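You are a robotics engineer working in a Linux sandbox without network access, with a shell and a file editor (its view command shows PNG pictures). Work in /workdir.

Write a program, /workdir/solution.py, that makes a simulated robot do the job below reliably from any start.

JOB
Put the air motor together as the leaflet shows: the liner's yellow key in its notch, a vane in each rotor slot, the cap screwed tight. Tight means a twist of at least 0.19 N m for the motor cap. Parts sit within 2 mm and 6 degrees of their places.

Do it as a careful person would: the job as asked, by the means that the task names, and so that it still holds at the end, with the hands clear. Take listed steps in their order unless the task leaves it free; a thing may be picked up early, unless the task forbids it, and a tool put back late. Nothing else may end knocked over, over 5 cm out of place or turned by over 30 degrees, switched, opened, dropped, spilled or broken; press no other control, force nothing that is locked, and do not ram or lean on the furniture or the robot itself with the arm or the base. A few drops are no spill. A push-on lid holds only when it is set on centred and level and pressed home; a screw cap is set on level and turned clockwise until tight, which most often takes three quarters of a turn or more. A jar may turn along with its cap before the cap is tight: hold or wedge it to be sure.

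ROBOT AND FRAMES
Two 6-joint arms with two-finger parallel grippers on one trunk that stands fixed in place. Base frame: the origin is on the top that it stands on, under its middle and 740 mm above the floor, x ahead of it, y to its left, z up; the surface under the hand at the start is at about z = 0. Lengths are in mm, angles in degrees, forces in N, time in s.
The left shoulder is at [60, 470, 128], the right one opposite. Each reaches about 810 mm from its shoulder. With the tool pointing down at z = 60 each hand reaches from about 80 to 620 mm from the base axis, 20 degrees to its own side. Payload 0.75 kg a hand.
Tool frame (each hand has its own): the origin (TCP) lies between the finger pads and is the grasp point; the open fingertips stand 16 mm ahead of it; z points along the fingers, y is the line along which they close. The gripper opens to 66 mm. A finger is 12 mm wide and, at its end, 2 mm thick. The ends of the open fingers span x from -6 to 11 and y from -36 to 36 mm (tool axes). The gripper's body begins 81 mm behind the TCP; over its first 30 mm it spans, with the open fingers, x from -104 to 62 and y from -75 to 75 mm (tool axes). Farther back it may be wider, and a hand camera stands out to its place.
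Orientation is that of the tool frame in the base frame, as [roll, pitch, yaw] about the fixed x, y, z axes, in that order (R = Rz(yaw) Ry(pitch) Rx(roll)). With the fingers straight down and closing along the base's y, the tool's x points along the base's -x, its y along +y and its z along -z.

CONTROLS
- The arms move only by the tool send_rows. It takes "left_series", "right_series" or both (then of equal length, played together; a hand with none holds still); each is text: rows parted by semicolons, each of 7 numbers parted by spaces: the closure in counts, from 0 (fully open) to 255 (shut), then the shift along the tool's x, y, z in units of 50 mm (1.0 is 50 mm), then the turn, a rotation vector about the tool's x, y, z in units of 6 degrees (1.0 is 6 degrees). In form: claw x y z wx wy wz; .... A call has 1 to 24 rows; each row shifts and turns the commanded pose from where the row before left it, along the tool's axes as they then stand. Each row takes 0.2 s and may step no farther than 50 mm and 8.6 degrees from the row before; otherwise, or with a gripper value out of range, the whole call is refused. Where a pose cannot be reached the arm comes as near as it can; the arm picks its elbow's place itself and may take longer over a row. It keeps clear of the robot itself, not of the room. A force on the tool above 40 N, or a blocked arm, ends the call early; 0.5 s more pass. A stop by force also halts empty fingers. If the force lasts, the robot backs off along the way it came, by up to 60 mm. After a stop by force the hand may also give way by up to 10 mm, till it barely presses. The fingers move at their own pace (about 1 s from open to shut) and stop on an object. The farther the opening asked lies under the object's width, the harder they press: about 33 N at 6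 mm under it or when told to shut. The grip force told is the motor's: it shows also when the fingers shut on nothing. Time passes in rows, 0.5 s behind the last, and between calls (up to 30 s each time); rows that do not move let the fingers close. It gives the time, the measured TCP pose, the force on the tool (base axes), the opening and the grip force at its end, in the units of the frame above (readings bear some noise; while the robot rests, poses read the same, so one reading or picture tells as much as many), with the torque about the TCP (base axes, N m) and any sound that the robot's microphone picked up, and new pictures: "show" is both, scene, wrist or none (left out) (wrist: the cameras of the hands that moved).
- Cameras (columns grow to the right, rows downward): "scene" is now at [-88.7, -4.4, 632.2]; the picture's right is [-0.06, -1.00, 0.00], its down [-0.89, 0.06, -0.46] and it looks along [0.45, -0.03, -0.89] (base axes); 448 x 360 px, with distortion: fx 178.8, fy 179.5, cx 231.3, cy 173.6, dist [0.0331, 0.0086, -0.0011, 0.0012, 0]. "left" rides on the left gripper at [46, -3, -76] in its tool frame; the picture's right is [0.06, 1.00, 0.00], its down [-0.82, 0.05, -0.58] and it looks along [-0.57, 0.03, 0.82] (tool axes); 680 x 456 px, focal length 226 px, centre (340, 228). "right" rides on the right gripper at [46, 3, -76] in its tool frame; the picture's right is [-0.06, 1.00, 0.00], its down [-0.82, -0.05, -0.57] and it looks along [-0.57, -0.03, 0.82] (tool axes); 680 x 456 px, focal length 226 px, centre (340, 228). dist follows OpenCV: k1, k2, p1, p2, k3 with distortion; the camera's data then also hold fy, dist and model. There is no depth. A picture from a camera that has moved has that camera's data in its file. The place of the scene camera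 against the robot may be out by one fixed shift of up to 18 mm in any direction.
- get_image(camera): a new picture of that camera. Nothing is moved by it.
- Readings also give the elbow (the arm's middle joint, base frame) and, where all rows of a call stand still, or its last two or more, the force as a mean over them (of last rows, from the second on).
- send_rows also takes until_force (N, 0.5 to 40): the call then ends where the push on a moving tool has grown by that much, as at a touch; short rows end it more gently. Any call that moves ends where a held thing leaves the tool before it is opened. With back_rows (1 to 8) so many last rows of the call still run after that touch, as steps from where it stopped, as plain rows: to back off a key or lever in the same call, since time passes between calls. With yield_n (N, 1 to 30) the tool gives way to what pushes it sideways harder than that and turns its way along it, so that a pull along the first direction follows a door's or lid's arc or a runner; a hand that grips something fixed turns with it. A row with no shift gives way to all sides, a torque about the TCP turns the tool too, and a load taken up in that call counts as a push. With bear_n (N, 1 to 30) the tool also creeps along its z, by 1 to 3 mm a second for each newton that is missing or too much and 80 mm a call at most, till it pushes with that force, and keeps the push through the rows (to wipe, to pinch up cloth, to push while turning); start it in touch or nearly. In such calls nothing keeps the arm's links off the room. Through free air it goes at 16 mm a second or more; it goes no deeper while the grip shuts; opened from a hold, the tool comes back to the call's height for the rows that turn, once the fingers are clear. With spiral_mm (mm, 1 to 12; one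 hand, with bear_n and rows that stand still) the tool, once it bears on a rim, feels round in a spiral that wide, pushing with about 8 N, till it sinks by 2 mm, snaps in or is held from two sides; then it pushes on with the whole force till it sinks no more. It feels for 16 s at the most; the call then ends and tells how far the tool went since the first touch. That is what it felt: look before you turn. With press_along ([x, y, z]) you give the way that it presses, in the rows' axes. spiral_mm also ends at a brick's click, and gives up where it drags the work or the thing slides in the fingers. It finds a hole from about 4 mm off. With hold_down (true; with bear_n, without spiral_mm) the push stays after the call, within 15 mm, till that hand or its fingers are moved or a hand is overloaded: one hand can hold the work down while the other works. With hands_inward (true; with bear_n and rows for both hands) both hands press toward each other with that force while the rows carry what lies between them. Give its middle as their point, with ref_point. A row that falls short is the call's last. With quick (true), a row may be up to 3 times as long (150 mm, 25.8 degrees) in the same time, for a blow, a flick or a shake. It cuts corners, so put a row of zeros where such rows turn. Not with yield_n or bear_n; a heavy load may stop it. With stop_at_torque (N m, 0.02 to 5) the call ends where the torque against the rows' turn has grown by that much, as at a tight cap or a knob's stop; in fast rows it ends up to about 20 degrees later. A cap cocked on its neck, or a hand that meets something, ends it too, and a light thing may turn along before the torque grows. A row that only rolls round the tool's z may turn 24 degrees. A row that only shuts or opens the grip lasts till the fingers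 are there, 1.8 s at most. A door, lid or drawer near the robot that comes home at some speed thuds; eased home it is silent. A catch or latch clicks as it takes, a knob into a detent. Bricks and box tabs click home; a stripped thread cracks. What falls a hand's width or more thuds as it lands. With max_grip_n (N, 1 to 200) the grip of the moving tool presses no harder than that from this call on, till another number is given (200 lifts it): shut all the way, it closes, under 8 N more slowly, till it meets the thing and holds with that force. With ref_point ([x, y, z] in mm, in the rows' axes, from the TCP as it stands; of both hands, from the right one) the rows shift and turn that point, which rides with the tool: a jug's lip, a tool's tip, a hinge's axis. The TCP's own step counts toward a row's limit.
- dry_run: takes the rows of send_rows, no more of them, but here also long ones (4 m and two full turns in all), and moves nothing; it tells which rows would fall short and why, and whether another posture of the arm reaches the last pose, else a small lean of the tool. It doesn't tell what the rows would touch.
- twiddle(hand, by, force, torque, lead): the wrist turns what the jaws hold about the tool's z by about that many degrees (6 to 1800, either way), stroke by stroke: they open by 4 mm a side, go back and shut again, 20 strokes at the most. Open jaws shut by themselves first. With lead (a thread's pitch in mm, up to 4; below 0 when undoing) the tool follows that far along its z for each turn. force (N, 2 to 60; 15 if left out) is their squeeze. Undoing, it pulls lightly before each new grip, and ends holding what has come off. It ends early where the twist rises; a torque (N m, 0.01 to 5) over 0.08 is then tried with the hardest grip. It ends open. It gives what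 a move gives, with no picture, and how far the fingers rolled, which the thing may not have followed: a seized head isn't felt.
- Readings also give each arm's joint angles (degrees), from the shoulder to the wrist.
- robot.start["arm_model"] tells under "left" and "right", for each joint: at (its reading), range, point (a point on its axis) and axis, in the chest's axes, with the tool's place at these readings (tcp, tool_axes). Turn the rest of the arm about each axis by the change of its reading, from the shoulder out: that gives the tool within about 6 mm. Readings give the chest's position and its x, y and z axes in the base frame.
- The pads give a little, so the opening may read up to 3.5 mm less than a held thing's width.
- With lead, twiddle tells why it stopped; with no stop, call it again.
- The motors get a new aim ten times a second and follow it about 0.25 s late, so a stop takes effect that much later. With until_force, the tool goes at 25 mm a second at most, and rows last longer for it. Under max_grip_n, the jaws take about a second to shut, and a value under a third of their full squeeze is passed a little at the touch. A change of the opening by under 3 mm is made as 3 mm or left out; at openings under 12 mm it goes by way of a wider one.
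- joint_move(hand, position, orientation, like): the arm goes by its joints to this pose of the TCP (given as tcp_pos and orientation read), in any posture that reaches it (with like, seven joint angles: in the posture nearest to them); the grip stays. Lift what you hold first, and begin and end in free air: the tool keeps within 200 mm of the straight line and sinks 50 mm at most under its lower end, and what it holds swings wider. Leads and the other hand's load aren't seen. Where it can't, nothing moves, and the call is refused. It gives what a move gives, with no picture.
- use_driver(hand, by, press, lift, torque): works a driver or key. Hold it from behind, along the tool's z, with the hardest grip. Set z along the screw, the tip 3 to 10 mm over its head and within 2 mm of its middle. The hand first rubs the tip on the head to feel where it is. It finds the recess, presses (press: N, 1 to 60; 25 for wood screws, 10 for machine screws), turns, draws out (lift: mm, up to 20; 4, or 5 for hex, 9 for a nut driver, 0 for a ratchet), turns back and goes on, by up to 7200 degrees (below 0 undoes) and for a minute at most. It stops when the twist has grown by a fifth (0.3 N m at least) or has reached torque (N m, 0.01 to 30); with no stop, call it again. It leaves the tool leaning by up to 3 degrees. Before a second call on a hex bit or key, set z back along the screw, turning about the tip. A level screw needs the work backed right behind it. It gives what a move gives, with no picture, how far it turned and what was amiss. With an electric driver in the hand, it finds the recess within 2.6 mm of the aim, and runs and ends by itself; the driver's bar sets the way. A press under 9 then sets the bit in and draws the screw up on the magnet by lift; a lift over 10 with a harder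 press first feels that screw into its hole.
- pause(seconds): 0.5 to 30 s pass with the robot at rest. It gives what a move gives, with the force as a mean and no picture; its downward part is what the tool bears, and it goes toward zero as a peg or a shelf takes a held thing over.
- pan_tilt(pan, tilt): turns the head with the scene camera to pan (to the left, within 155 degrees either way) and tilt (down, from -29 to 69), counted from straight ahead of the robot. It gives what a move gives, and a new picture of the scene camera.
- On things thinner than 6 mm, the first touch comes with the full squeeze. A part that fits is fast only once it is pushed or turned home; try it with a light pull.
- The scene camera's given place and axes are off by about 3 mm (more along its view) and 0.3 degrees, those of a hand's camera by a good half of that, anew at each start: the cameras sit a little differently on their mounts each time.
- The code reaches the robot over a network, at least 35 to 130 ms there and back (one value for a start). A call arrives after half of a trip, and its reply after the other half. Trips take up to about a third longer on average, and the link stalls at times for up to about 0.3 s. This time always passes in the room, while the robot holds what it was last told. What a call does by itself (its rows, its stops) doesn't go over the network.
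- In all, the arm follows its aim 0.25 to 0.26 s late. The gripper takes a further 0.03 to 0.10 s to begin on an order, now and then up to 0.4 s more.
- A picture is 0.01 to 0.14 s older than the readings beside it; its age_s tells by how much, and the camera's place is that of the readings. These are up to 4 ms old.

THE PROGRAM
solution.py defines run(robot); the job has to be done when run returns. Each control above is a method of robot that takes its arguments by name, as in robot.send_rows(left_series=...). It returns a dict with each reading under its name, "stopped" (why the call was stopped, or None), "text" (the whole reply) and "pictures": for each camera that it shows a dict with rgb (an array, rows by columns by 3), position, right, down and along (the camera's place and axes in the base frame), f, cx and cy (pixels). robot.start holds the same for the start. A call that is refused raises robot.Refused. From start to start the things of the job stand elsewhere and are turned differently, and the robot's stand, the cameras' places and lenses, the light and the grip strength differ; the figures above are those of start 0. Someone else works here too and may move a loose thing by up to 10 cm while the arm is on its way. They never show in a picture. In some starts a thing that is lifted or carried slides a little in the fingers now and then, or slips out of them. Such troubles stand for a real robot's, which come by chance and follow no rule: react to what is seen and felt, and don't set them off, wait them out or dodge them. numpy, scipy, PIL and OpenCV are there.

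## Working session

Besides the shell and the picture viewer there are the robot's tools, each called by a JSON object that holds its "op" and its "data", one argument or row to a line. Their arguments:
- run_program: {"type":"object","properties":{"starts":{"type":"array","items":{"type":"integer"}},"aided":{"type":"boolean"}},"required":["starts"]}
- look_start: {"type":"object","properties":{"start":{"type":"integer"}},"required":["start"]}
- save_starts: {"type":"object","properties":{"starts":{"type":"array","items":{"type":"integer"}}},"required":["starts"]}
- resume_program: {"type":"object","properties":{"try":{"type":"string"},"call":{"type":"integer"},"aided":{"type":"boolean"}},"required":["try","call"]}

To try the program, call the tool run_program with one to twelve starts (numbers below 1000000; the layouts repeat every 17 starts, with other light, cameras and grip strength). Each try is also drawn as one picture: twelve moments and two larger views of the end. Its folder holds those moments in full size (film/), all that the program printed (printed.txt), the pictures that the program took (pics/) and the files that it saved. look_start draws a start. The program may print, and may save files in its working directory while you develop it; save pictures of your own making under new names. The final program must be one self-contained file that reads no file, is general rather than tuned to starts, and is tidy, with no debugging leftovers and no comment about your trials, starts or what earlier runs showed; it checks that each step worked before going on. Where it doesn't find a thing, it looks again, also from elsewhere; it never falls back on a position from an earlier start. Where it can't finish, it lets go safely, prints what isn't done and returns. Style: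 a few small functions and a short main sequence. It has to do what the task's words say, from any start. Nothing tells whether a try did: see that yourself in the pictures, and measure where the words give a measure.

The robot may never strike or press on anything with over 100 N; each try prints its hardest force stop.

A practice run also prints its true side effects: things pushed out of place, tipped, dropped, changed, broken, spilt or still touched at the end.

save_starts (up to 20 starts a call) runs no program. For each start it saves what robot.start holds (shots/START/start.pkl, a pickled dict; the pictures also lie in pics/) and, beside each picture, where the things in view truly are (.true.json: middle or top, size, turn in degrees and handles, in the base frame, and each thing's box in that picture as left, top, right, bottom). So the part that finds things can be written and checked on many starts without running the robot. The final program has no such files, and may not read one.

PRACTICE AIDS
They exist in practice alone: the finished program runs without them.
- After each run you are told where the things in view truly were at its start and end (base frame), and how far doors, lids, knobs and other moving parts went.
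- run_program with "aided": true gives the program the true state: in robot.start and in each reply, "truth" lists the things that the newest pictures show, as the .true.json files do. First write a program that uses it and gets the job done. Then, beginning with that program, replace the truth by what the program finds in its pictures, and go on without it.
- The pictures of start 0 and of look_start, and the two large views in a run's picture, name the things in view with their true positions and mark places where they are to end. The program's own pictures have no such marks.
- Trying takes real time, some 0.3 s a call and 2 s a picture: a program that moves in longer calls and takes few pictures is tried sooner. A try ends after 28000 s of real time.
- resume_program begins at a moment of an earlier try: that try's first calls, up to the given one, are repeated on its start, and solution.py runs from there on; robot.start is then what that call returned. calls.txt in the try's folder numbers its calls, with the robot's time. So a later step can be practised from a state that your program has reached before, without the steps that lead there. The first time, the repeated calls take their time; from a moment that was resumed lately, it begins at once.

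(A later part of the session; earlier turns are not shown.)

```bash
cd /workdir && cat src/00_head.py src/10_arm.py src/50_plan.py
```

```text
"""Puts the air motor together: rotor, liner, four vanes, end plate, cap.

Lengths are in mm and angles in radians. Poses are 4 x 4 matrices in the work frame: the base
frame, tied to the bolted housing, against which each arm and its camera are calibrated first.
"""
from collections import namedtuple
from functools import lru_cache
from itertools import groupby, takewhile

import cv2
import numpy as np
from scipy.ndimage import distance_transform_edt
from scipy.optimize import least_squares, nnls
from scipy.spatial.transform import Rotation

DEG = np.pi / 180
inv, norm = np.linalg.inv, np.linalg.norm


class Trouble(Exception):
    """A step did not work out."""


# ------------------------------------------------------------------ poses

def turn(axis, angle):
    """The pose, or stack of poses, turned about the x (0), y (1) or z (2) axis."""
    angle = np.asarray(angle, float)
    pose = np.tile(np.eye(4), angle.shape + (1, 1))
    i, j = (axis + 1) % 3, (axis + 2) % 3
    pose[..., i, i] = pose[..., j, j] = np.cos(angle)
    pose[..., j, i], pose[..., i, j] = np.sin(angle), -np.sin(angle)
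    return pose


def shift(x=0.0, y=0.0, z=0.0):
    place = np.stack(np.broadcast_arrays(x, y, z), -1)
    pose = np.tile(np.eye(4), place.shape[:-1] + (1, 1))
    pose[..., :3, 3] = place
    return pose


def carry(pose, points):
    """Points given in a pose's frame, in the frame around it."""
    return points @ np.swapaxes(pose[..., :3, :3], -1, -2) + pose[..., None, :3, 3]


def nudged(pose, step):
    """The pose shifted by step[:3] and turned about its origin by step[3:], in outer axes."""
    new = pose.copy()
    new[:3, :3] = cv2.Rodrigues(np.array(step[3:], float))[0] @ pose[:3, :3]
    new[:3, 3] += step[:3]
    return new


def gap(goal, pose):
    """The step that nudges the pose onto the goal."""
    twist = Rotation.from_matrix(goal[:3, :3] @ pose[:3, :3].T).as_rotvec()
    return np.r_[goal[:3, 3] - pose[:3, 3], twist]


def wrapped(angle, period=2 * np.pi):
    return (angle + period / 2) % period - period / 2


def heading(pose):
    return np.arctan2(pose[..., 1, 0], pose[..., 0, 0])


def tilt(pose):
    return np.arccos(np.clip(pose[..., 2, 2], -1, 1))


def aslant(pose):
    return np.sin(tilt(pose)) > 0.2


def downward(yaw, lean=0.0):
    """Fingers down, the camera behind them as seen along yaw, the fingers leaning forward."""
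    return turn(2, yaw) @ turn(1, np.pi - np.asarray(lean))


# ------------------------------------------------------------------ arms

ELBOW, FOREARM, HAND = (59.55, 0.0, 300.0), 300.0, 199.8
LOWEST = np.array([-150, -95, 22, -110, 14, -168]) * DEG
HIGHEST = np.array([150, 66, 165, 110, 122, 168]) * DEG
OPEN = 66.1


class Arm:
    """One arm: its kinematics, its calibration and its moves."""

    def __init__(self, robot, side):
        self.robot, self.side, self.reading = robot, side, robot.start
        self.sign = 1 if side == "left" else -1
        self.shoulder = np.add(robot.start["chest position"], robot.start["arm_model"][side]["point"][1])
        self.bias = np.zeros(12)  # joint offsets, shift of the base, turn of the camera
        self.white = np.median(robot.start["pictures"][side]["rgb"][:150], (0, 1))
        self.mount = self.find_mount(robot.start["pictures"][side])
        self.sightings = []
        self.claw = 0
        self.aim = self.joints()

    def find_mount(self, picture):
        """The camera's pose on the tool, corrected by where it sees the fingertips."""
        given = inv(self.read_pose()) @ camera_pose(picture)
        fingers = Shape("fingers", lambda eye: finger_edges(self.width()), [], [])
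        seen = fit(fingers, np.eye(4), [View(picture, given, self.white)], doubt(2, 2), reaches=(8, 8, 6, 4, 3, 2, 2))
        return inv(seen.pose) @ given

    def links(self, q):
        """The poses of elbow, wrist and tool for one set of joint angles or a stack of them."""
        q = np.moveaxis(q, -1, 0)
        elbow = shift(*self.shoulder) @ turn(2, q[0]) @ turn(1, q[1]) @ shift(*ELBOW) @ turn(1, q[2])
        wrist = elbow @ shift(z=FOREARM) @ turn(2, q[3]) @ turn(1, q[4])
        return elbow, wrist, wrist @ turn(2, q[5]) @ shift(z=HAND)

    def angles(self, pose):
        """The joint angles that read as this pose; NaN out of reach."""
        x, y, z = np.moveaxis(pose[..., :3, 3] - HAND * pose[..., :3, 2] - self.shoulder, -1, 0)
        upper, bend = norm(ELBOW), np.arctan2(ELBOW[0], ELBOW[2])
        with np.errstate(invalid="ignore"):
            fold = np.arccos((x * x + y * y + z * z - upper ** 2 - FOREARM ** 2) / (2 * upper * FOREARM))
        rise = np.arctan2(np.hypot(x, y), z) - np.arctan2(FOREARM * np.sin(fold), upper + FOREARM * np.cos(fold))
        swing = np.arctan2(y, x)
        rest = turn(1, -rise - fold) @ turn(2, -swing) @ pose
        return np.stack([swing, rise - bend, fold + bend, np.arctan2(rest[..., 1, 2], rest[..., 0, 2]),
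                         tilt(rest), np.arctan2(rest[..., 2, 1], -rest[..., 2, 0])], -1)

    def read_pose(self):
        pose = shift(*self.reading[self.side + "_tcp_pos"])
        pose[:3, :3] = Rotation.from_euler("xyz", self.reading[self.side + "_orientation"], True).as_matrix()
        return pose

    def joints(self):
        return self.angles(self.read_pose())

    def width(self):
        return self.reading[self.side + "_gripper_width"]

    def tool(self, q=None, bias=None):
        """Where the tool truly is."""
        q = self.joints() if q is None else q
        bias = self.bias if bias is None else bias
        return shift(*bias[6:9]) @ self.links(q + bias[:6])[2]

    def camera(self, q=None, bias=None):
        bias = self.bias if bias is None else bias
        return self.tool(q, bias) @ nudged(np.eye(4), np.r_[0, 0, 0, bias[9:]]) @ self.mount

    def solve(self, pose):
        """The joint angles that truly put the tool at this pose."""
        return self.angles(shift(*-self.bias[6:9]) @ pose) - self.bias[:6]

    def swing(self, q):
        """Goes to these joint angles, all joints together; in two halves if that is refused."""
        pose = self.links(self.reachable(q))[2]
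        like = np.insert(q * [-self.sign, 1, 1, -self.sign, 1, -self.sign], 2, 0) / DEG
        try:
            self.note(q, self.robot.joint_move(hand=self.side, position=pose[:3, 3].tolist(), like=like.tolist(),
                                               orientation=Rotation.from_matrix(pose[:3, :3]).as_euler("xyz", True).tolist()))
        except self.robot.Refused:
            trace('REFUSED', self.aim / DEG, q / DEG)
            if norm(q - self.aim) < 30 * DEG:
                raise
            self.swing((self.aim + q) / 2)
            self.swing(q)

    def play(self, aims, **options):
        """Sends one row for each set of joint angles."""
        poses = self.links(self.reachable(np.array([self.aim, *aims])))[2]
        steps = [gap(step, np.eye(4)) for step in inv(poses[:-1]) @ poses[1:]]
        rows = [" ".join(f"{v:.5f}" for v in (self.claw, *step[:3] / 50, *step[3:] / (6 * DEG))) for step in steps]
        self.note(aims[-1], self.robot.send_rows(**{self.side + "_series": ";".join(rows)}, **options))

    def reachable(self, q):
        if not np.isfinite(q).all():
            raise Trouble(f"the {self.side} arm can't reach that far")
        return q

    def note(self, aim, reading):
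        self.aim, self.reading = aim, reading
        if reading["stopped"]:
            self.aim = self.joints()
            raise Trouble(f"the {self.side} arm was {reading['stopped']}")

    def grip(self, width):
        self.claw = round(255 * np.clip(1 - width / OPEN, 0, 1))
        self.play([self.aim])

    def slide(self, move, pace=15.0):
        """Moves the tool's aim by this vector, or as far as it reaches, in rows of this length."""
        rows = int(np.clip(np.ceil(norm(move) / pace), 1, 24))
        way = np.outer(np.arange(1, rows + 1) / rows, move)
        aims = self.solve(shift(*way.T) @ self.tool(self.aim))
        self.play([*takewhile(lambda q: within_limits(q, -2 * DEG), aims)] or [self.aim])

    def cone(self, pose):
        """How the tool shifts as base, shoulder and elbow each turn on by a degree."""
        wrists = self.links(self.solve(pose) + np.eye(4, 6, -1) * DEG)[1][:, :3, 3]
        return (wrists[1:] - wrists[0]).T

    def backed(self, pose, degrees):
        return shift(*-self.cone(pose) @ degrees) @ pose

    def sag(self):
        """How far the wrist stays above its aim. It grows as the tool presses on something."""
        return np.diff(self.links(np.array([self.aim, self.joints()]))[1][:, 2, 3])[0]

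    def ease(self, goal, point, press=9.0):
        """Lowers a point of the tool onto its goal, or until the sag has grown by press, and gives
        what is left. No big joint turns back on the way, so that their play stays out."""
        weight, free, cone = np.array([1, 1, 0.3]), self.sag(), self.reachable(self.cone(goal))
        for _ in range(24):
            left = (goal - self.tool())[:3] @ point
            trace('   ease', left, 'push', round(self.sag() - free, 1), self.reading[self.side + '_force'])
            if left[2] > -1.2 or self.sag() > free + press:
                break
            self.slide(cone @ nnls(cone * weight[:, None], left * weight * min(0.65, 4.5 / -left[2]))[0])
        return left

    def lift(self, height):
        """Draws the tool straight up. The joints first take up their play, or it would swing."""
        before, start = self.joints(), self.tool()
        sense = np.sign(self.solve(shift(z=5) @ start) - before) * [0, 1, 1, 0, 1, 0]
        for _ in range(20):
            stuck = sense * ((self.joints() - before) * sense < 0.08 * DEG)
            if not stuck.any():
                break
            self.play([self.aim + stuck * [0, 0.35, 0.25, 0, 0.15, 0] * DEG])
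        trace('   slack', _, gap(self.tool(), start) * U)
        self.slide([0, 0, height], 4)
        trace('   lift', gap(self.tool(), start) * U)

    def wiggle(self, twist):
        """Circles the tool's tip by the wrist, and turns it to and fro by this angle."""
        angle = np.linspace(0, 4 * np.pi, 24)
        width = 0.9 * DEG * np.sin(angle / 4)
        self.play(self.aim + np.column_stack([np.zeros((24, 3)), width * np.cos(angle), width * np.sin(angle), twist * np.sin(angle / 2)]))

    def roll(self, angle):
        """Turns the last joint alone to this angle, and gives the torque against a clockwise turn."""
        goal = np.r_[self.aim[:5], angle]
        self.play([*np.linspace(self.aim, goal, 2 + int(abs(angle - self.aim[5]) / (21 * DEG)))[1:], goal, goal])
        return -self.read_pose()[:3, 2] @ self.reading[self.side + "_torque"]

    def look(self):
        """A picture from the hand, with the fingers left out."""
        self.play([self.aim], show="wrist")
        view = View(self.reading["pictures"][self.side], self.camera(), self.white)
        for side in (1, -1):
            view.cover(carry(self.tool(), finger_outline(self.width(), side)), 3)
        return view


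def within_limits(q, margin=0.0):
    return np.all((q > LOWEST + margin) & (q < HIGHEST - margin), -1)


def camera_pose(picture):
    pose = shift(*picture["position"])
    axes = np.column_stack([picture["right"], picture["down"], picture["along"]])
    pose[:3, :3] = Rotation.from_matrix(axes).as_matrix()
    return pose


# ------------------------------------------------------------------ planning

PAD = shift(3.5, 0, 15)  # where the fingertips touch, in the tool's frame
RUN_UP, NEAR = (1.2, 4.3, 4.6), (0.35, 1.2, 2.2)  # degrees that base, shoulder and elbow still have to go
AWKWARD = 10  # an effort above which a part is first moved to a better spot
HANDY = (np.abs(norm(np.abs(CELLS) - [60, 470, 0], axis=-1) - 370) < 110) & (np.abs(CELLS[..., 1]) < 400) & (CELLS[..., 0] > 130)
Plan = namedtuple("Plan", "effort arm pose grip")


def middle(thing):
    """The spot on the table under a part's middle."""
    return carry(thing.pose, centre(thing.shape)[None])[0] * [1, 1, 0]


def hand_points(width):
    """Points on the fingers and points on the gripper's body."""
    back = np.array([0, 7, 15, 25, 40, 60])
    fingers = [np.column_stack([x, side * y, 16 - back]) for side in (1, -1)
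               for x in (-1.5 - 0.36 * back, 3.5 + 0 * back, 8.5 + 0.2 * back)
               for y in (width / 2 + 0.1 * back, width / 2 + 2 + 0.445 * back)]
    face = np.stack(np.meshgrid(np.linspace(-104, 62, 8), np.linspace(-75, 75, 7), -81), -1).reshape(-1, 3)
    return np.vstack(fingers), np.vstack([face, face[::3] - [0, 0, 35]])


def collides(bench, points, margin, without):
    hit = points[..., 2] < bench.clutter(points) + margin - 3
    for thing in bench.things():
        if thing not in without:
            hit |= inside(thing.shape, carry(inv(thing.pose), points), margin)
    return hit.any(-1)


def crowding(bench, arm, q, width, without):
    """A cost for each posture: zero with room to spare, infinite where the arm would hit something."""
    elbow, wrist, tool = arm.links(q + arm.bias[:6])
    fingers, body = (carry(tool, points) for points in hand_points(width))
    limb = np.concatenate([np.linspace(a[:, :3, 3], b[:, :3, 3], 5, axis=1) for a, b in
                           ((elbow, wrist), (wrist, tool @ shift(z=-130)))], 1)
    cost = np.zeros(len(q))
    for room, price in ((0, np.inf), (3, 3), (8, 1)):
        hit = collides(bench, body, 8 + 2 * room, without) | collides(bench, limb, 45 + 2 * room, without)
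        cost[hit | collides(bench, fingers + [0, 0, room], 1.5 + room, without)] += price
    return cost


def effort(bench, arm, poses, width, without):
    """What it costs to bring the tool down to each of these poses."""
    flat = poses.reshape(-1, 4, 4)
    q, raised = arm.solve(flat), arm.solve(shift(z=60) @ flat)
    able = within_limits(q, 4 * DEG) & within_limits(raised) & (flat[:, 2, 2] < -0.5) & (np.abs(flat[:, 2, 1]) < 0.15)
    cost = np.full(len(flat), np.inf)
    lean, stretch = np.arccos(-flat[able, 2, 2].clip(-1, 1)), np.maximum(62 * DEG - (q + raised)[able, 2] / 2, 0)
    cost[able] = (lean / (25 * DEG)) ** 2 + (stretch / (15 * DEG)) ** 2 + (q[able, 5] / (200 * DEG)) ** 2
    cost[able] += crowding(bench, arm, q[able], width, without)
    return cost.reshape(poses.shape[:-2])


def detour(arm, poses):
    """A small cost for poses that lie far from where the arm is."""
    return 0.5 * np.fmin(norm(arm.solve(poses) - arm.aim, axis=-1), 1)


def opening(shape):
    return min(shape.width + 20, OPEN)


def grips(shape, pose):
    """Poses of the tool on a part, closing level where the part is now, and what speaks against each."""
    upper_end = turned_over(shape) if tilt(pose) > 150 * DEG else np.eye(4)
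    uphill = np.arctan2(pose[2, 1], pose[2, 0]) if aslant(pose) else 0
    yaws = np.array([0, np.pi]) if shape is VANE else uphill + np.arange(0, 360, 15) * DEG
    yaws, leans = (values.ravel() for values in np.meshgrid(yaws, np.arange(-90, 91, 5) * DEG))
    deeper = 8 * np.abs(np.sin(leans)) * (shape is not VANE)
    hold = shape.hold + deeper * np.cos(leans) + 5 * np.abs(np.sin(leans)) * (shape is PLATE)
    hidden = np.minimum((wrapped(yaws) / (55 * DEG)) ** 4, 12) * (shape is LINER) + 2 * (leans < -7 * DEG) * (shape is VANE)
    return upper_end @ shift(z=hold) @ downward(yaws, leans) @ shift(z=deeper) @ inv(PAD), hidden


def plan(bench, thing, start, goals):
    """The best hand and grip for taking a thing from a start to one of the poses that goals(start) gives."""
    best = Plan(np.inf, None, start, None)
    flipped = [start @ turned_over(thing.shape)] if thing.shape.name in EITHER_WAY_UP else []
    for arm in bench.arms:
        for pose in [start, *flipped]:
            options, cost = grips(thing.shape, pose)
            cost = cost + effort(bench, arm, pose @ options, opening(thing.shape), [thing]) + detour(arm, pose @ options)
            for k in np.argsort(cost):
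                if cost[k] < best.effort:
                    total = cost[k] + goal_effort(bench, arm, thing, goals(pose) @ options[k]).min()
                    if total < best.effort:
                        best = Plan(total, arm, pose, options[k])
    return best


def goal_effort(bench, arm, thing, poses):
    return effort(bench, arm, poses, thing.shape.width + 10, [thing, *bench.fitted])


def best_goal(bench, thing, goals):
    """The one of these poses to which the held part is brought most easily."""
    tools = goals @ inv(thing.held)
    costs = goal_effort(bench, thing.arm, thing, tools) + detour(thing.arm, tools)
    if np.isinf(costs.min()):
        raise Trouble(f"the {thing.shape.name} can't be put down as it is held")
    return goals[costs.argmin()]


def roomy_spots(bench, thing):
    """Poses on the table at which a part can be set down, turned every way."""
    room, poses = depth(~footprints(bench.things(thing), 0) & (bench.heights == 0)) * HANDY, []
    for _ in range(4):
        spot = CELLS[np.unravel_index(room.argmax(), room.shape)]
        room[norm(CELLS - spot, axis=-1) < 120] = 0
        poses.extend(shift(*spot) @ spins(30))
    return np.array(poses)


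def stopovers(bench, thing, goals):
    """Moves across the table after which the part is more easily taken to its goals."""
    moves = roomy_spots(bench, thing) @ shift(*-middle(thing))
    efforts = np.array([plan(bench, thing, move @ thing.pose, goals).effort for move in moves])
    trace(' stopovers', efforts.reshape(4, -1).min(1), np.array(moves)[::12] @ [*middle(thing), 1])
    return moves[efforts <= efforts.min() + 0.7]


def travel(bench, arm, goal):
    """Up, across and down to a pose, with the other arm out of the way."""
    park(bench.arms[arm is bench.arms[0]])
    if norm(gap(goal, arm.tool(arm.aim)) * [1, 1, 0, 100, 100, 100]) > 30:
        rise(arm)
        way = np.linspace(arm.aim, arm.solve(hover(arm, goal)), 12)
        if np.isinf(crowding(bench, arm, way, arm.width(), []).sum()):
            arm.swing(arm.solve(shift(280, 250 * arm.sign, 270) @ downward(-40 * DEG * arm.sign)))
        arm.swing(way[-1])
    arm.swing(arm.solve(goal))


def run_down(arm, gate, point):
    """By way of the run-up to a pose, with all big joints turning one way."""
    arm.swing(arm.solve(arm.backed(gate, RUN_UP)))
    arm.slide((arm.backed(gate, NEAR) - arm.tool(arm.aim))[:3, 3], 14)
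    return arm.ease(gate, point)
```

```bash
cd /workdir && tail -30 src/50_plan.py; cat src/20_see.py src/30_shapes.py
```

```text
    return np.array(poses)


def stopovers(bench, thing, goals):
    """Moves across the table after which the part is more easily taken to its goals."""
    moves = roomy_spots(bench, thing) @ shift(*-middle(thing))
    efforts = np.array([plan(bench, thing, move @ thing.pose, goals).effort for move in moves])
    trace(' stopovers', efforts.reshape(4, -1).min(1), np.array(moves)[::12] @ [*middle(thing), 1])
    return moves[efforts <= efforts.min() + 0.7]


def travel(bench, arm, goal):
    """Up, across and down to a pose, with the other arm out of the way."""
    park(bench.arms[arm is bench.arms[0]])
    if norm(gap(goal, arm.tool(arm.aim)) * [1, 1, 0, 100, 100, 100]) > 30:
        rise(arm)
        way = np.linspace(arm.aim, arm.solve(hover(arm, goal)), 12)
        if np.isinf(crowding(bench, arm, way, arm.width(), []).sum()):
            arm.swing(arm.solve(shift(280, 250 * arm.sign, 270) @ downward(-40 * DEG * arm.sign)))
        arm.swing(way[-1])
    arm.swing(arm.solve(goal))


def run_down(arm, gate, point):
    """By way of the run-up to a pose, with all big joints turning one way."""
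    arm.swing(arm.solve(arm.backed(gate, RUN_UP)))
    arm.slide((arm.backed(gate, NEAR) - arm.tool(arm.aim))[:3, 3], 14)
    return arm.ease(gate, point)


# ------------------------------------------------------------------ seeing

GREY, TINT, RED = 0, 1, 2  # a picture's channels: brightness (the table's is 1), blue - red, red - green
FAR_FIT = 6, 5, 4, 3, 2, 1.5, 1.5  # how far off, in pixels, edges are sought in each round of a fit
Shape = namedtuple("Shape", "name edges tubes boxes rests width hold top", defaults=[None] * 4)
Fit = namedtuple("Fit", "pose share proof firmness")


class View:
    """A picture, white-balanced and free of distortion, with the pose of its camera."""

    def __init__(self, picture, pose, white):
        self.pose, self.eye = pose, pose[:3, 3]
        self.focus = np.array([picture["f"], picture.get("fy", picture["f"])])
        self.centre = np.array([picture["cx"], picture["cy"]]) - 0.5
        rgb = picture["rgb"].astype(np.float32) / np.float32(white)
        if "dist" in picture:
            lens = np.vstack([np.column_stack([np.diag(self.focus), self.centre]), [0, 0, 1]])
            rgb = cv2.undistort(rgb, lens, np.array(picture["dist"], float))
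        red, green, blue = np.moveaxis(rgb, -1, 0)
        self.image = cv2.GaussianBlur(np.dstack([rgb.mean(2), blue - red, red - green]), (0, 0), 0.6)
        self.free = np.pad(np.ones(np.subtract(rgb.shape[:2], 8), np.uint8), 4)

    def project(self, points):
        seen = (points - self.eye) @ self.pose[:3, :3]
        return seen[..., :2] / np.maximum(seen[..., 2:], 1) * self.focus + self.centre

    def cover(self, outline, margin):
        """Leaves out the part of the picture inside this outline in space."""
        corners = np.int32(np.clip(self.project(outline), -5000, 5000))
        cv2.fillPoly(self.free, [corners], 0)
        cv2.polylines(self.free, [corners], True, 0, 2 * margin + 1)

    def pixels(self, spots):
        """Rows and columns of the pixels at these spots, kept inside the picture."""
        whole = np.clip(np.rint(spots), 0, np.array(self.free.shape[::-1]) - 1).astype(int)
        return whole[..., 1], whole[..., 0]

    def normals(self, points, tangents):
        """Where edge points show, and the direction across the edge there."""
        spots = self.project(points)
        along = self.project(points + 0.1 * tangents) - spots
        along /= norm(along, axis=-1, keepdims=True) + 1e-9
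        return spots, np.stack([-along[..., 1], along[..., 0]], -1)

    def seek(self, spots, normals, kinds, reach):
        """How far along each normal the picture's edge lies, and how strong it is."""
        steps = np.arange(-reach - 1, reach + 1.01, 0.5)
        line = spots[:, None] + steps[:, None] * normals[:, None]
        beside = normals[:, None, ::-1] * [1, -1]
        profile = sum(cv2.remap(self.image, np.float32(line + k * beside), None, cv2.INTER_CUBIC) for k in (-1, 0, 1))
        each = np.arange(len(spots))
        profile = profile[each, :, kinds[:, 0].astype(int)] / 3
        slope, steps = profile[:, 2:] - profile[:, :-2], steps[2:-2]
        slope = np.where(kinds[:, 1:] == 0, np.abs(slope), slope * kinds[:, 1:])
        before, at, after = slope[:, :-2], slope[:, 1:-1], slope[:, 2:]
        peaks = np.maximum(at, 0) * (at >= before) * (at >= after)
        best = each, np.argmax(peaks * np.exp(-0.5 * (steps / reach) ** 2), 1)
        fine = 0.25 * (before - after)[best] / np.minimum((before - 2 * at + after)[best], -1e-6)
        return steps[best[1]] + np.clip(fine, -0.5, 0.5), peaks[best]

    @lru_cache(maxsize=8)
    def slopes(self, blur):
        """The direction of the picture's slope where it has an edge, fading to zero where it has none."""
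        image = cv2.GaussianBlur(self.image, (0, 0), blur)
        slope = np.stack([cv2.Sobel(image, -1, 1, 0), cv2.Sobel(image, -1, 0, 1)], -1) * blur / 8
        return slope / np.sqrt((slope ** 2).sum(-1, keepdims=True) + 0.03 ** 2) * self.free[..., None, None]


def edge(points, tangents, kind):
    """Rows of point, tangent and kind. The kind is a channel and the sign of its step on crossing
    the edge to the right of the tangent, as seen by the camera; 0 stands for either sign."""
    return np.column_stack([points, np.broadcast_to(tangents, points.shape), np.tile(kind, (len(points), 1))])


def moved(rows, pose):
    return np.column_stack([carry(pose, rows[:, :3]), rows[:, 3:6] @ pose[:3, :3].T, rows[:, 6:]])


def line(a, b, kind, count=12):
    a, b = np.array(a, float), np.array(b, float)
    return edge(np.linspace(a, b, count + 2)[1:-1], (b - a) / norm(b - a), kind)


def outline(corners, kind, count=12):
    return np.vstack([line(a, b, kind, count) for a, b in zip(corners, np.roll(corners, -1, 0))])


def rectangle(x, y, z, kind, count=16):
    return outline([(x, y, z), (-x, y, z), (-x, -y, z), (x, -y, z)], kind, count)


def ring(eye, radius, z, kind, half=0, x=0.0):
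    """A circle, or its half near to (1) or far from (-1) the eye. Its kind counts outward."""
    angle = np.linspace(0, 2 * np.pi, int(16 + 2 * radius), endpoint=False)
    out = np.column_stack([np.cos(angle), np.sin(angle), 0 * angle])
    points = out * radius + [x, 0, z]
    rows = edge(points, np.cross([0, 0, np.sign(eye[2] - z)], out), kind)
    return rows[half * ((eye - points) * out).sum(1) >= 0]


def flanks(eye, radius, bottom, top, kind):
    """The two sides of a cylinder's silhouette. Their kind counts outward."""
    spread = np.arccos(min(1, radius / np.hypot(*eye[:2])))
    (x, y), (u, v) = [radius * np.array([np.cos(a), np.sin(a)]) for a in np.arctan2(eye[1], eye[0]) + [spread, -spread]]
    count = int(spread * (top - bottom) / 3)
    return np.vstack([line((x, y, bottom), (x, y, top), kind, count), line((u, v, top), (u, v, bottom), kind, count)])


def drum(eye, bottom, top, kind):
    """The silhouette of a cylinder, from the radius and height of its two rims. Its kind counts outward."""
    return np.vstack([ring(eye, *top, kind, np.sign(top[1] - eye[2])), ring(eye, *bottom, kind, np.sign(eye[2] - bottom[1])),
                      flanks(eye, (bottom[0] + top[0]) / 2, bottom[1], top[1], kind)])


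def cuboid(eye, xs, ys, zs, kind, pace=1.5):
    """The silhouette of a box. Its kind counts outward."""
    corners = np.stack(np.meshgrid(xs, ys, zs), -1).reshape(-1, 3)
    rays = corners - eye
    outermost = (np.cross(rays[:, None], rays) @ rays.T).max(2) + np.eye(8) < 1e-4
    return np.vstack([line(a, b, kind, int(norm(b - a) / pace)) for a, b in corners[np.argwhere(outermost)]])


def inside(shape, points, margin):
    """Which points, given in the shape's frame, lie in it or within the margin of it."""
    x, y, z = np.moveaxis(points, -1, 0)
    hit = np.zeros(x.shape, bool)
    for bore, radius, bottom, top in shape.tubes:
        distance = np.hypot(x, y)
        hit |= (distance > bore - margin) & (distance < radius + margin) & (z > bottom - margin) & (z < top + margin)
    for length, width, bottom, top in shape.boxes:
        hit |= (np.abs(x) < length + margin) & (np.abs(y) < width + margin) & (z > bottom - margin) & (z < top + margin)
    return hit


def visible_edges(shape, pose, view, others, every=1):
    """The shape's edges, in its frame, that neither it nor the other things hide."""
    rows = shape.edges(carry(inv(pose), view.eye[None])[0])[::every]
    points = carry(pose, rows[:, :3])
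    rays = view.eye - points
    rays = points[:, None] + (rays / norm(rays, axis=1, keepdims=True))[:, None] * np.arange(1.5, 110, 1.5)[:, None]
    hidden = inside(shape, carry(inv(pose), rays), -0.3)
    for other, place in others:
        if norm((place - pose)[:2, 3]) < 60 + 2 * max(max(solid[:2]) for solid in other.tubes + other.boxes):
            hidden[:, 1:] |= inside(other, carry(inv(place), rays[:, 1:]), 0.3)
    return rows[~hidden.any(1)]


def search(shape, guesses, shifts, view, blur, others=()):
    """How well the shape's edges show at each guess (rows) under each shift (columns), up to 1."""
    slopes, scores = view.slopes(blur), []
    for guess in guesses:
        rows = visible_edges(shape, guess, view, others, 2)
        points = carry(guess, rows[:, :3])
        normals = view.normals(points, rows[:, 3:6] @ guess[:3, :3].T)[1]
        at = view.pixels(view.project(points + shifts[:, None]))
        slope = slopes[(*at, rows[:, 6].astype(int))]
        across = (slope * normals).sum(-1)
        match = np.where(rows[:, 7] == 0, 2 * across ** 2 - (slope ** 2).sum(-1), across * rows[:, 7])
        scores.append(match.sum(1) / (0.7 * view.free[at].sum(1) + 0.3 * len(rows) + 1))
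    return np.array(scores)


def doubt(across, height=0.0, tip=0.0, yaw=0.0):
    """Steps by which a pose may be off, in mm and degrees."""
    return np.diag([across, across, height, tip * DEG, tip * DEG, yaw * DEG])


def grid(reach, step, heights=(0,)):
    line = np.arange(-round(reach / step), round(reach / step) + 1) * step
    return np.stack(np.meshgrid(line, line, heights), -1).reshape(-1, 3)


def matches(shape, guesses, shifts, views, blur, others=()):
    """The score and pose of each guess at its best shift, the best first."""
    scores = np.mean([search(shape, guesses, shifts, view, blur, others) for view in views], 0)
    return [(scores[k].max(), shift(*shifts[scores[k].argmax()]) @ guesses[k]) for k in np.argsort(-scores.max(1))]


def best_match(*arguments):
    return matches(*arguments)[0]


def fit(shape, pose, views, doubt, others=(), reaches=(4, 3, 2, 1.5, 1.5)):
    """Draws a pose onto the edges in the pictures. The rows of doubt are the steps by which the
    given pose may be off. Gives the pose, the share of its edge points found, how many more were
    found than missed, and how firmly they fix the pose."""
    expected, prior = pose, inv(doubt.T @ doubt + np.diag([1e-3] * 3 + [1e-7] * 3))
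    for reach in reaches:
        firmness, pull, found = np.zeros((6, 6)), prior @ gap(expected, pose), []
        for view in views:
            rows = visible_edges(shape, pose, view, others)
            rows = rows[view.free[view.pixels(view.project(carry(pose, rows[:, :3])))] > 0]
            if not len(rows):
                continue
            spots, normals = view.normals(carry(pose, rows[:, :3]), rows[:, 3:6] @ pose[:3, :3].T)
            offset, strength = view.seek(spots, normals, rows[:, 6:], reach)
            moved = [view.project(carry(nudged(pose, step), rows[:, :3])) - spots for step in np.eye(6) * 1e-4]
            slope = (np.array(moved) * normals).sum(-1) / 1e-4
            weight = strength ** 2 / (strength ** 2 + 0.04 ** 2) / (1 + (3 * offset / reach) ** 2)
            firmness += (slope * weight) @ slope.T
            pull += slope @ (weight * offset)
            found.extend((strength > 0.025) & (np.abs(offset) < 0.9))
        pose = nudged(pose, np.linalg.solve(firmness + prior, pull))
    return Fit(pose, sum(found) / max(len(found) + 3, 40), 2 * sum(found) - len(found), firmness)


# ------------------------------------------------------------------ the things

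BLUE, WARM, BROWN, DARK, EITHER = (TINT, -1), (TINT, 1), (RED, -1), (GREY, 1), (GREY, 0)  # inside an edge
NOT_BLUE = WARM
ECCENTRIC = 1.6  # the liner's bore lies off its middle, away from the key
QUARTERS = turn(2, np.arange(4) * 90 * DEG)
FLOOR, RIM, LINER_TOP, CAP_ON, CAP_HOME = 62.1, 75.0, 96.1, 72.0, 67.7  # heights in the housing


def housing_edges(eye):
    body = np.vstack([ring(eye, 29.1, 33.5, BLUE), flanks(eye, 29, 32, 62, BLUE), ring(eye, 29.3, 61.7, BLUE, -1),
                      ring(eye, 26.05, RIM, BLUE, -1), ring(eye, 23.75, RIM, NOT_BLUE, 1),
                      ring(eye, 22.7, FLOOR, NOT_BLUE, -1), ring(eye, 5.05, 61.7, DARK)])
    at_notch = (body[:, 0] < -15) & (np.abs(body[:, 1]) < 7) & (body[:, 2] > 60)
    return np.vstack([rectangle(44.7, 74.5, 9.2, EITHER), moved(rectangle(36.9, 41.1, 32.5, EITHER), shift(-0.5)),
                      body[~at_notch]])


def slot_edges(eye):
    """The dark slot along x: its lips down the rotor's side, and its bevelled mouth at the end in view."""
    up = np.sign(eye[2] - 26.5)
    rows = []
    for side in (1, -1):
        if eye[0] > 17 + 0.15 * abs(eye[1]):
            rows.append(line(*[(16.95, side * 1.7, 41.5), (16.95, side * 1.7, 11.5)][::-side], DARK, 14))
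        height = up * (eye[2] - 26.5) - 16.5
        shows = height > 1.7 * (side * eye[1] - 2.7)
        for half, z, kind in [(1.7, 15, DARK), (2.7, 16.7, EITHER)] if shows else [(2.7, 16.7, DARK)]:
            ends = [(x, side * half, 26.5 + up * z) for x in (7, 17)]
            rows.append(line(*ends[::-int(side * up)], kind, 6))
    return np.vstack(rows)


def rotor_edges(eye):
    rims = np.vstack([ring(eye, 17, 43.2, EITHER), ring(eye, 17, 9.8, EITHER)])
    slots = [moved(slot_edges(eye @ quarter[:3, :3]), quarter) for quarter in QUARTERS]
    return np.vstack([rims[np.abs(rims[:, :2]).min(1) > 3], flanks(eye, 17, 10, 43, EITHER), *slots,
                      flanks(eye, 3.95, 43, 52, EITHER), flanks(eye, 3.95, 1, 10, EITHER),
                      ring(eye, 2.9, 53, EITHER), ring(eye, 2.9, 0, EITHER)])


def key_edges(eye):
    return cuboid(eye, (-25.8, -22.7), (-3.5, 3.5), (0.9, 13), WARM, 0.7)


def liner_edges(eye):
    up = np.sign(eye[2] - 17)
    body = np.vstack([drum(eye, (22.7, 0), (23.0, 33.4), DARK), ring(eye, 19.75, 17 + 15.3 * up, DARK, -1, ECCENTRIC),
                      ring(eye, 19.7, 17 + 17 * up, EITHER, 1, ECCENTRIC)])
    at_key = (body[:, 0] < -20) & (np.abs(body[:, 1]) < 5) & (body[:, 2] < 13)
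    return np.vstack([body[~at_key], key_edges(eye)])


def plate_edges(eye):
    return np.vstack([drum(eye, (22.45, 0), (22.7, 9.6), WARM), ring(eye, 11.1, 10.1, BLUE), ring(eye, 11.1, -0.1, BLUE)])


def cap_edges(eye):
    return np.vstack([drum(eye, (29.4, 0.7), (29.2, 43), BLUE), ring(eye, 7.95, 43.4, EITHER)])


def vane_edges(eye):
    return cuboid(eye, (-4.85, 4.85), (-1.4, 1.4), (0, 33), BROWN, 0.7)


def block_edges(eye):
    return rectangle(25, 105, 15, (GREY, -1), 30)


def finger_edges(width):
    rows = []
    for side in (1, -1):
        far, near = np.array([-1.6, side * width / 2, 15.5]), np.array([8.3, side * width / 2, 15.5])
        for a, b in ((far + [-16.3, side * 4.5, -45], far), (far, near),
                     (near + [0, side * 1.9, 0], near + [4.8, side * 12.6, -24])):
            rows.append(line(*(a, b)[::-side], DARK))
    return np.vstack(rows)


def finger_outline(width, side):
    corners = [(8.6, 0, 16), (-1.3, 0, 16), (-24, 5, -50), (-20, 4, -75), (10, 300, -75), (18, 300, -35), (14, 12, -12)]
    return (np.array(corners) + [0, width / 2, 0]) * [1, side, 1]


def spins(step, span=360):
    return turn(2, np.arange(0, span, step) * DEG)


def tipped(angle, height, length, yaws=spins(15), rolls=np.eye(4)):
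    """The ways in which a part may rest, tipped by this angle and with its middle at this height."""
    return (shift(z=height) @ yaws[:, None] @ turn(1, angle * DEG) @ rolls @ shift(z=-length / 2)).reshape(-1, 4, 4)


def resting(width, length, yaws):
    """Upright, upside down and on its side."""
    return np.vstack([yaws, tipped(180, length / 2, length, yaws), tipped(90, width / 2, length)])


def centre(shape):
    return np.array([0, 0, max(solid[3] for solid in shape.tubes + shape.boxes) / 2])


def turned_over(shape):
    return shift(*2 * centre(shape)) @ turn(0, np.pi)


MAST = Shape("mast", None, [(-1, 51, 0, 100), (-1, 35, 0, 700)], [])
HOUSING = Shape("housing", housing_edges, [(-1, 29, 0, FLOOR), (23.7, 26, FLOOR, RIM)], [(45, 75, 0, 9), (37, 41, 0, 32)])
BLOCK = Shape("vane block", block_edges, [], [(25, 105, 0, 15)], spins(4, 180))
ROTOR = Shape("rotor", rotor_edges, [(-1, 17, 11.3, 41.7), (-1, 4, 0, 53)], [],
              np.vstack([spins(10, 90), tipped(35.5, 23.4, 53, rolls=spins(15, 90)),
                         tipped(90, 17, 53, spins(15, 180), spins(15, 90))]), 34, 31, 43)
LINER = Shape("liner", liner_edges, [(20.5, 22.8, 0, 34)], [], resting(45.6, 34, spins(10)), 45.6, 21, 34)
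KEY = Shape("key", key_edges, LINER.tubes, [])
VANE = Shape("vane", vane_edges, [], [(5, 1.5, 0, 33)], None, 3, 24, 33)
PLATE = Shape("end plate", plate_edges, [(5, 22.7, 0, 10)], [], np.vstack([spins(360), tipped(90, 22.7, 10, spins(15, 180))]), 45.4, 3, 10)
CAP = Shape("cap", cap_edges, [(7.8, 29.3, 0, 43)], [], resting(58.6, 43, spins(360)), 58.6, 28, 43)
EITHER_WAY_UP = "rotor", "end plate"
```

```bash
cd /workdir && cat src/40_calib.py src/45_survey.py; cat dev/build.sh dev/tail.py
```

```text
# ------------------------------------------------------------------ calibration

BIAS_DOUBT = np.r_[np.array([0.6, 0.5, 0.4, 3, 3, 3]) * DEG, [0.5] * 3, [0.2 * DEG] * 3]
SIGHTS = (0, 20, 130), (50, 25, 90), (-50, 25, 90), (80, 10, 70), (0, 0, 70), (-80, 10, 70)  # turn, lean, distance


def hover(arm, pose):
    """The pose raised above all things on the table, and drawn in as far as the arm needs."""
    inward = np.append(arm.shoulder[:2] - pose[:2, 3], 0)
    moves = np.outer(np.arange(0, 200, 10), inward / norm(inward)) + [0, 0, max(195 - pose[2, 3], 0)]
    poses = shift(*moves.T) @ pose
    return poses[np.argmax(within_limits(arm.solve(poses)))]


def rise(arm):
    here = arm.tool(arm.aim)
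    if here[2, 3] < 190:
        arm.slide((hover(arm, here) - here)[:3, 3], 20)


def park(arm):
    """Up, and out of the way."""
    rest = arm.solve(shift(300, 420 * arm.sign, 270) @ downward(0))
    if norm(rest - arm.aim) > 10 * DEG:
        rise(arm)
        arm.swing(rest)


def scene_view(robot, offset=(0, 0, 0)):
    picture = robot.get_image(camera="scene")["pictures"]["scene"]
    return View(picture, shift(*offset) @ camera_pose(picture), np.median(picture["rgb"][100:200, 140:300], (0, 1)))


def adjust(arms, housing):
    """Sets the arms' biases, and gives the housing's pose, that best explain all sightings of it."""
    def errors(values):
        pose, parts = nudged(housing, [*values[:2], 0, 0, 0, values[2]]), [values[:3] / [30, 30, 0.1]]
        for arm, bias in zip(arms, values[3:].reshape(2, -1)):
            parts += [weight @ gap(arm.camera(q, bias) @ seen, pose) for q, seen, weight in arm.sightings]
            parts.append(bias / BIAS_DOUBT)
        return np.concatenate(parts)

    values = least_squares(errors, np.r_[0, 0, 0, arms[0].bias, arms[1].bias], x_scale="jac").x
    arms[0].bias, arms[1].bias = values[3:].reshape(2, -1)
    return nudged(housing, [*values[:2], 0, 0, 0, values[2]])


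def bearing(arm, point):
    return np.arctan2(point[1] - arm.shoulder[1], point[0] - arm.shoulder[0])


def viewpoints(arm, point, yaw, lean, distance):
    """Joint angles for looking at a point from one side, with the hand ever more stretched out."""
    stretch = turn(2, bearing(arm, point)) @ turn(1, -np.arange(0, 45, 5) * DEG)
    q = arm.solve(shift(*point) @ stretch @ downward(yaw * DEG, lean * DEG) @ shift(z=-distance))
    return q[within_limits(q)]


def sight_housing(arm, housing, *side):
    """Looks at the housing from one side and notes where the camera saw it."""
    q = viewpoints(arm, [*housing[:2, 3], 60], *side)
    if not len(q):
        return
    arm.swing(q[0])
    view = arm.look()
    yaws, reach = ((0,), 24) if arm.sightings else ((-12, -6, 0, 6, 12), 48)
    guesses = housing @ turn(2, np.array(yaws) * DEG)
    pose = best_match(HOUSING, guesses, grid(reach, 3, (-20, -10, 0, 10, 20)), [view], 2.5)[1]
    seen = fit(HOUSING, pose, [view], doubt(10, 10, 4, 6), reaches=(8, 8, 6, 4, 3, 2, 1.5, 1.5))
    if seen.share > 0.6:
        spread = inv(seen.firmness) + doubt(0.1, 0.1, 0.05, 0.05) ** 2
        arm.sightings.append((arm.joints(), inv(view.pose) @ seen.pose, np.linalg.cholesky(inv(spread)).T))


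def calibrate(bench):
    """Finds the housing, and learns from it how far each arm's readings and the scene camera are off."""
    arms = bench.arms
    for arm in arms:
        park(arm)
        arm.sightings = []
    guesses = [shift(x, y) @ turn(2, yaw * DEG) for x in (150, 250, 350, 450) for y in (-200, -100, 0, 100, 200)
               for yaw in (-20, 0, 20)]
    housing = first = best_match(HOUSING, guesses, grid(50, 4), [scene_view(bench.robot)], 1.0)[1]
    for arm in arms:
        for sight in SIGHTS:
            sight_housing(arm, housing, *sight)
            housing = adjust(arms, housing)
        park(arm)
        if len(arm.sightings) < 3:
            raise Trouble("the housing was not found")
    bench.housing.pose, bench.scene_offset = housing, (housing - first)[:3, 3]


# ------------------------------------------------------------------ survey

CELL = 4.0
CELLS = np.stack(np.meshgrid(np.arange(-200, 760, CELL), np.arange(-720, 720, CELL), 0, indexing="ij"), -1)[:, :, 0]
IN_REACH = (norm(np.abs(CELLS) - [60, 400, 0], axis=-1) < 640) & (np.abs(CELLS[..., 1]) < 630) & (CELLS[..., 0] > -100)
LOOKOUTS = (400, 0), (270, 0), (140, 0), (140, -25)  # the hand's x and lean
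POCKETS = shift(0, np.array([-89, -53.5, -18, 18, 53.5, 89]), 4)  # where vanes may stand in their block


class Thing:
    """Something on the table. It has no pose while it is missing, and an arm while it is held."""

    def __init__(self, shape, pose=None):
        self.shape, self.pose = shape, pose
        self.arm = self.held = self.taken_from = None
        self.misses = []  # where it was looked for in vain

    def __iter__(self):
        return iter((self.shape, self.pose))


class Bench:
    """The arms, and all that is known about the table."""

    def __init__(self, robot):
        self.robot, self.arms = robot, [Arm(robot, "left"), Arm(robot, "right")]
        self.mast, self.housing, self.scene_offset = Thing(MAST, np.eye(4)), Thing(HOUSING), None
        self.rotor, self.liner, self.plate, self.cap, self.block = map(Thing, (ROTOR, LINER, PLATE, CAP, BLOCK))
        self.vanes, self.fitted = [Thing(VANE) for _ in range(4)], []
        self.parts = [self.rotor, self.liner, *self.vanes, self.plate, self.cap]
        self.heights = np.zeros(CELLS.shape[:2])

    def things(self, *without):
        return [thing for thing in (self.mast, self.housing, self.block, *self.parts)
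                if thing.pose is not None and thing.arm is None and thing not in without]

    def nearest_arm(self, point):
        return min(self.arms, key=lambda arm: norm(arm.shoulder[:2] - point[:2]))

    def loose(self, things):
        return [thing for thing in things if thing not in self.fitted and thing.arm is None]

    def clutter(self, points):
        """How high unknown things may stand under these points."""
        cell = np.clip((points - CELLS[0, 0])[..., :2] // CELL, 0, np.subtract(self.heights.shape, 1)).astype(int)
        return self.heights[cell[..., 0], cell[..., 1]]


def bare_table(view):
    """The largest smooth, grey patch in a picture."""
    slope = np.hypot(cv2.Sobel(view.image, -1, 1, 0), cv2.Sobel(view.image, -1, 0, 1)) / 8
    rough = norm(slope, axis=-1) / (cv2.GaussianBlur(view.image[..., GREY], (0, 0), 2) + 0.3)
    grey = (view.image[..., GREY] > 0.45) & (np.abs(view.image[..., TINT:]).max(-1) < 0.2) & (view.free > 0)
    smooth = np.uint8(grey & (rough < 0.008 + 3 * np.percentile(rough[grey], 30)))
    smooth = cv2.morphologyEx(smooth, cv2.MORPH_OPEN, np.ones((3, 3)))
    _, labels, stats, _ = cv2.connectedComponentsWithStats(smooth, connectivity=4)
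    return labels == 1 + stats[1:, cv2.CC_STAT_AREA].argmax()


def covered_cells(views):
    """Where no picture shows the bare table: at its level, and a little above it."""
    levels = CELLS + np.array([[0, 0, 2], [0, 0, 24]])[:, None, None]
    return ~np.any([bare_table(view)[view.pixels(view.project(levels))] for view in views], 0)


def depth(cells):
    """How far each of these cells lies from the nearest that is not one of them."""
    return distance_transform_edt(cells) * CELL


def footprints(things, margin):
    return np.any([inside(shape, carry(inv(pose), CELLS + [0, 0, z]), margin) for shape, pose in things for z in (5, 25)], 0)


def islands(covered):
    """The middles of the small patches in which the table is covered, and how much is covered around each."""
    around = cv2.GaussianBlur(np.float32(covered), (0, 0), 40 / CELL)
    deep, spots = depth(covered) * (depth(depth(covered) < 55) > 68) * (around < 0.6) * IN_REACH, []
    while deep.max() > 11:
        cell = np.unravel_index(deep.argmax(), deep.shape)
        spots.append((CELLS[cell], around[cell]))
        deep[norm(CELLS - CELLS[cell], axis=-1) < 15 + deep.max()] = 0
    return spots


def nearest_views(views, spot):
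    clear = [view for view in views if view.free[view.pixels(view.project(spot + grid(25, 25, (20,))))].all()]
    return sorted(clear or views, key=lambda view: norm(view.eye - spot))[:2]


def pick_out(bench, thing, covered, views):
    """Where a thing is: as it was last seen, or else at the patch that looks most like it."""
    shape, others = thing.shape, bench.things(thing)
    if thing.pose is not None:
        score, pose = best_match(shape, [thing.pose], grid(8, 2), nearest_views(views, thing.pose[:3, 3]), 1.2, others)
        trace('still', shape.name, round(score, 2))
        if score > 0.6:
            return pose
    best, found, shifts = 0 if shape is ROTOR else 0.15, None, grid(45 if shape is BLOCK else 21, 3)
    for spot, around in islands(covered):
        score, pose = best_match(shape, shift(*spot) @ shape.rests, shifts, nearest_views(views, spot), 1.2, others)
        if shape is ROTOR:
            score += 0.15 - 0.6 * around
            trace('     ', spot, round(score, 2), round(around, 2))
        score -= 0.12 * sum(norm((miss - spot)[:2]) < 35 for miss in thing.misses)
        if score > best:
            best, found = score, pose
    trace('pick_out', shape.name, round(best, 2), *([] if found is None else [found[:3, 3], round(heading(found) / DEG), round(tilt(found) / DEG)]))
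    return found


def count_vanes(bench, views):
    """Notes in which pockets of the block the loose vanes stand."""
    matches = []
    if bench.block.pose is not None:
        near = nearest_views(views, bench.block.pose[:3, 3])
        bench.block.pose = fit(BLOCK, bench.block.pose, near, doubt(5, 1, 0.3, 4), bench.things(bench.block)).pose
        matches = [best_match(VANE, [pose], grid(3, 1), nearest_views(views, pose[:3, 3]), 0.8, [bench.block])
                   for pose in bench.block.pose @ POCKETS]
        trace('vanes', np.array([m[0] for m in matches]))
    poses = [pose for score, pose in sorted(matches, key=lambda match: -match[0]) if score > 0.15]
    for vane in bench.loose(bench.vanes):
        vane.pose = poses.pop(0) if poses else None


def read_table(bench, scene, views):
    """Finds the loose things in these pictures, and takes whatever else is there for an obstacle."""
    low, high = covered_cells([scene, *views])
    covered = (low | high) & ~footprints([bench.mast, bench.housing], 12)
    for thing in bench.loose([bench.cap, bench.plate, bench.block, bench.liner, bench.rotor]):
        thing.pose = pick_out(bench, thing, covered, views)
        if thing.pose is not None:
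            covered &= ~footprints([thing], 12)
    count_vanes(bench, views)
    unknown = depth(depth(low & ~footprints(bench.things(), 20)) < 14) < 14
    bench.heights = np.minimum(45 + 1.5 * depth(unknown), 280) * unknown


def survey(bench):
    """Looks over the whole table with both hands."""
    views = []
    for arm in bench.arms:
        park(arm)
    for arm in bench.arms:
        for x, back in LOOKOUTS:
            arm.swing(arm.solve(shift(x, 230 * arm.sign, 290) @ downward(0, back * DEG)))
            views.append(arm.look())
        park(arm)
    read_table(bench, scene_view(bench.robot, bench.scene_offset), views)


def all_in_place(bench):
    """Whether the scene camera still shows the loose things where they were."""
    view = scene_view(bench.robot, bench.scene_offset)
    scores = [0 if thing.pose is None else best_match(thing.shape, [thing.pose], grid(12, 2), [view], 0.8, bench.things(thing))[0]
              for thing in bench.loose([bench.cap, bench.plate, bench.block, bench.liner])]
    trace('in place', np.array(scores))
    return min(scores) > 0.55


#!/bin/bash
# build.sh dev|final
cd /workdir
python3 - "$1" <<'P'
import glob,sys,re
s='\n\n'.join(open(f).read().rstrip('\n')+'\n' for f in sorted(glob.glob('src/*.py')))
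if sys.argv[1]!='final': s+=open('dev/tail.py').read()+(open('dev/'+sys.argv[1]+'.py').read() if sys.argv[1]!='dev' else '')
else: s=''.join(l for l in s.splitlines(True) if not re.match(r'\s*(trace|keep)\(',l))
compile(s,'solution.py','exec');open('solution.py','w').write(s);print(len(s.splitlines()),'lines')
P


# ---- development only
import pickle, time, traceback
np.set_printoptions(precision=2, suppress=True, linewidth=220)
U = np.array([1, 1, 1, 57.3, 57.3, 57.3]); LOG = []; STATE = {}
def trace(*a):
    with open('trace.txt', 'a') as f: print(STATE.get('n', 0), *a, file=f)
def keep(bench): STATE['bench'] = bench
def shown(arm, tag, items, look=False):
    if True:
        r = arm.reading | arm.robot.get_image(camera=arm.side) if look else arm.reading; t = r.get('truth', []); B = STATE['bench']
        LOG.append([arm.side, tag, {k: v for k, v in r.items() if k != 'pictures'} | {'pictures': {arm.side: dict(r['pictures'][arm.side], rgb=cv2.imencode('.png', r['pictures'][arm.side]['rgb'])[1])}},
                    [(s.name, p) for s, p in items], [(t.shape.name, t.pose) for t in B.things()], STATE.get('n', 0)])
    key = {'rotor': 'slotted', 'vane': 'vane', 'end plate': 'plate'}.get(items[0][0].name, items[0][0].name) if items else 'zzz'
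    c = items[0][1][:3, 3] if items else None
    t = [x for x in t if key in x['name']]
    if items and key == 'vane': t = sorted([x for x in t if 'block' not in x['name']], key=lambda x: norm(np.array(x['centre'][:2]) - c[:2]))[:1] + [x for x in t if 'block' in x['name']]
    return ' '.join(f"T{[int(v) for v in x['centre']]} y{x['yaw']:.0f} t{x['tilt']}" for x in t)
class Counted:
    def __init__(s, r): s.r = r; s.start = r.start; s.Refused = r.Refused
    def __getattr__(s, k):
        def call(**a):
            STATE['n'] = STATE.get('n', 0) + 1
            t = time.time()
            try: return getattr(s.r, k)(**a)
            finally: STATE['t'] = STATE.get('t', 0) + time.time() - t
        return call
_run = run
def run(robot):
    t = time.time()
    try: _run(Counted(robot))
    except Exception: trace(traceback.format_exc()); raise
    finally:
        B = STATE['bench']; trace('end', round(time.time() - t), 'robot', round(STATE['t']))
        pickle.dump((robot.start, LOG, B.housing.pose, [(A.bias, A.mount) for A in B.arms]), open('log.pkl', 'wb'))
```

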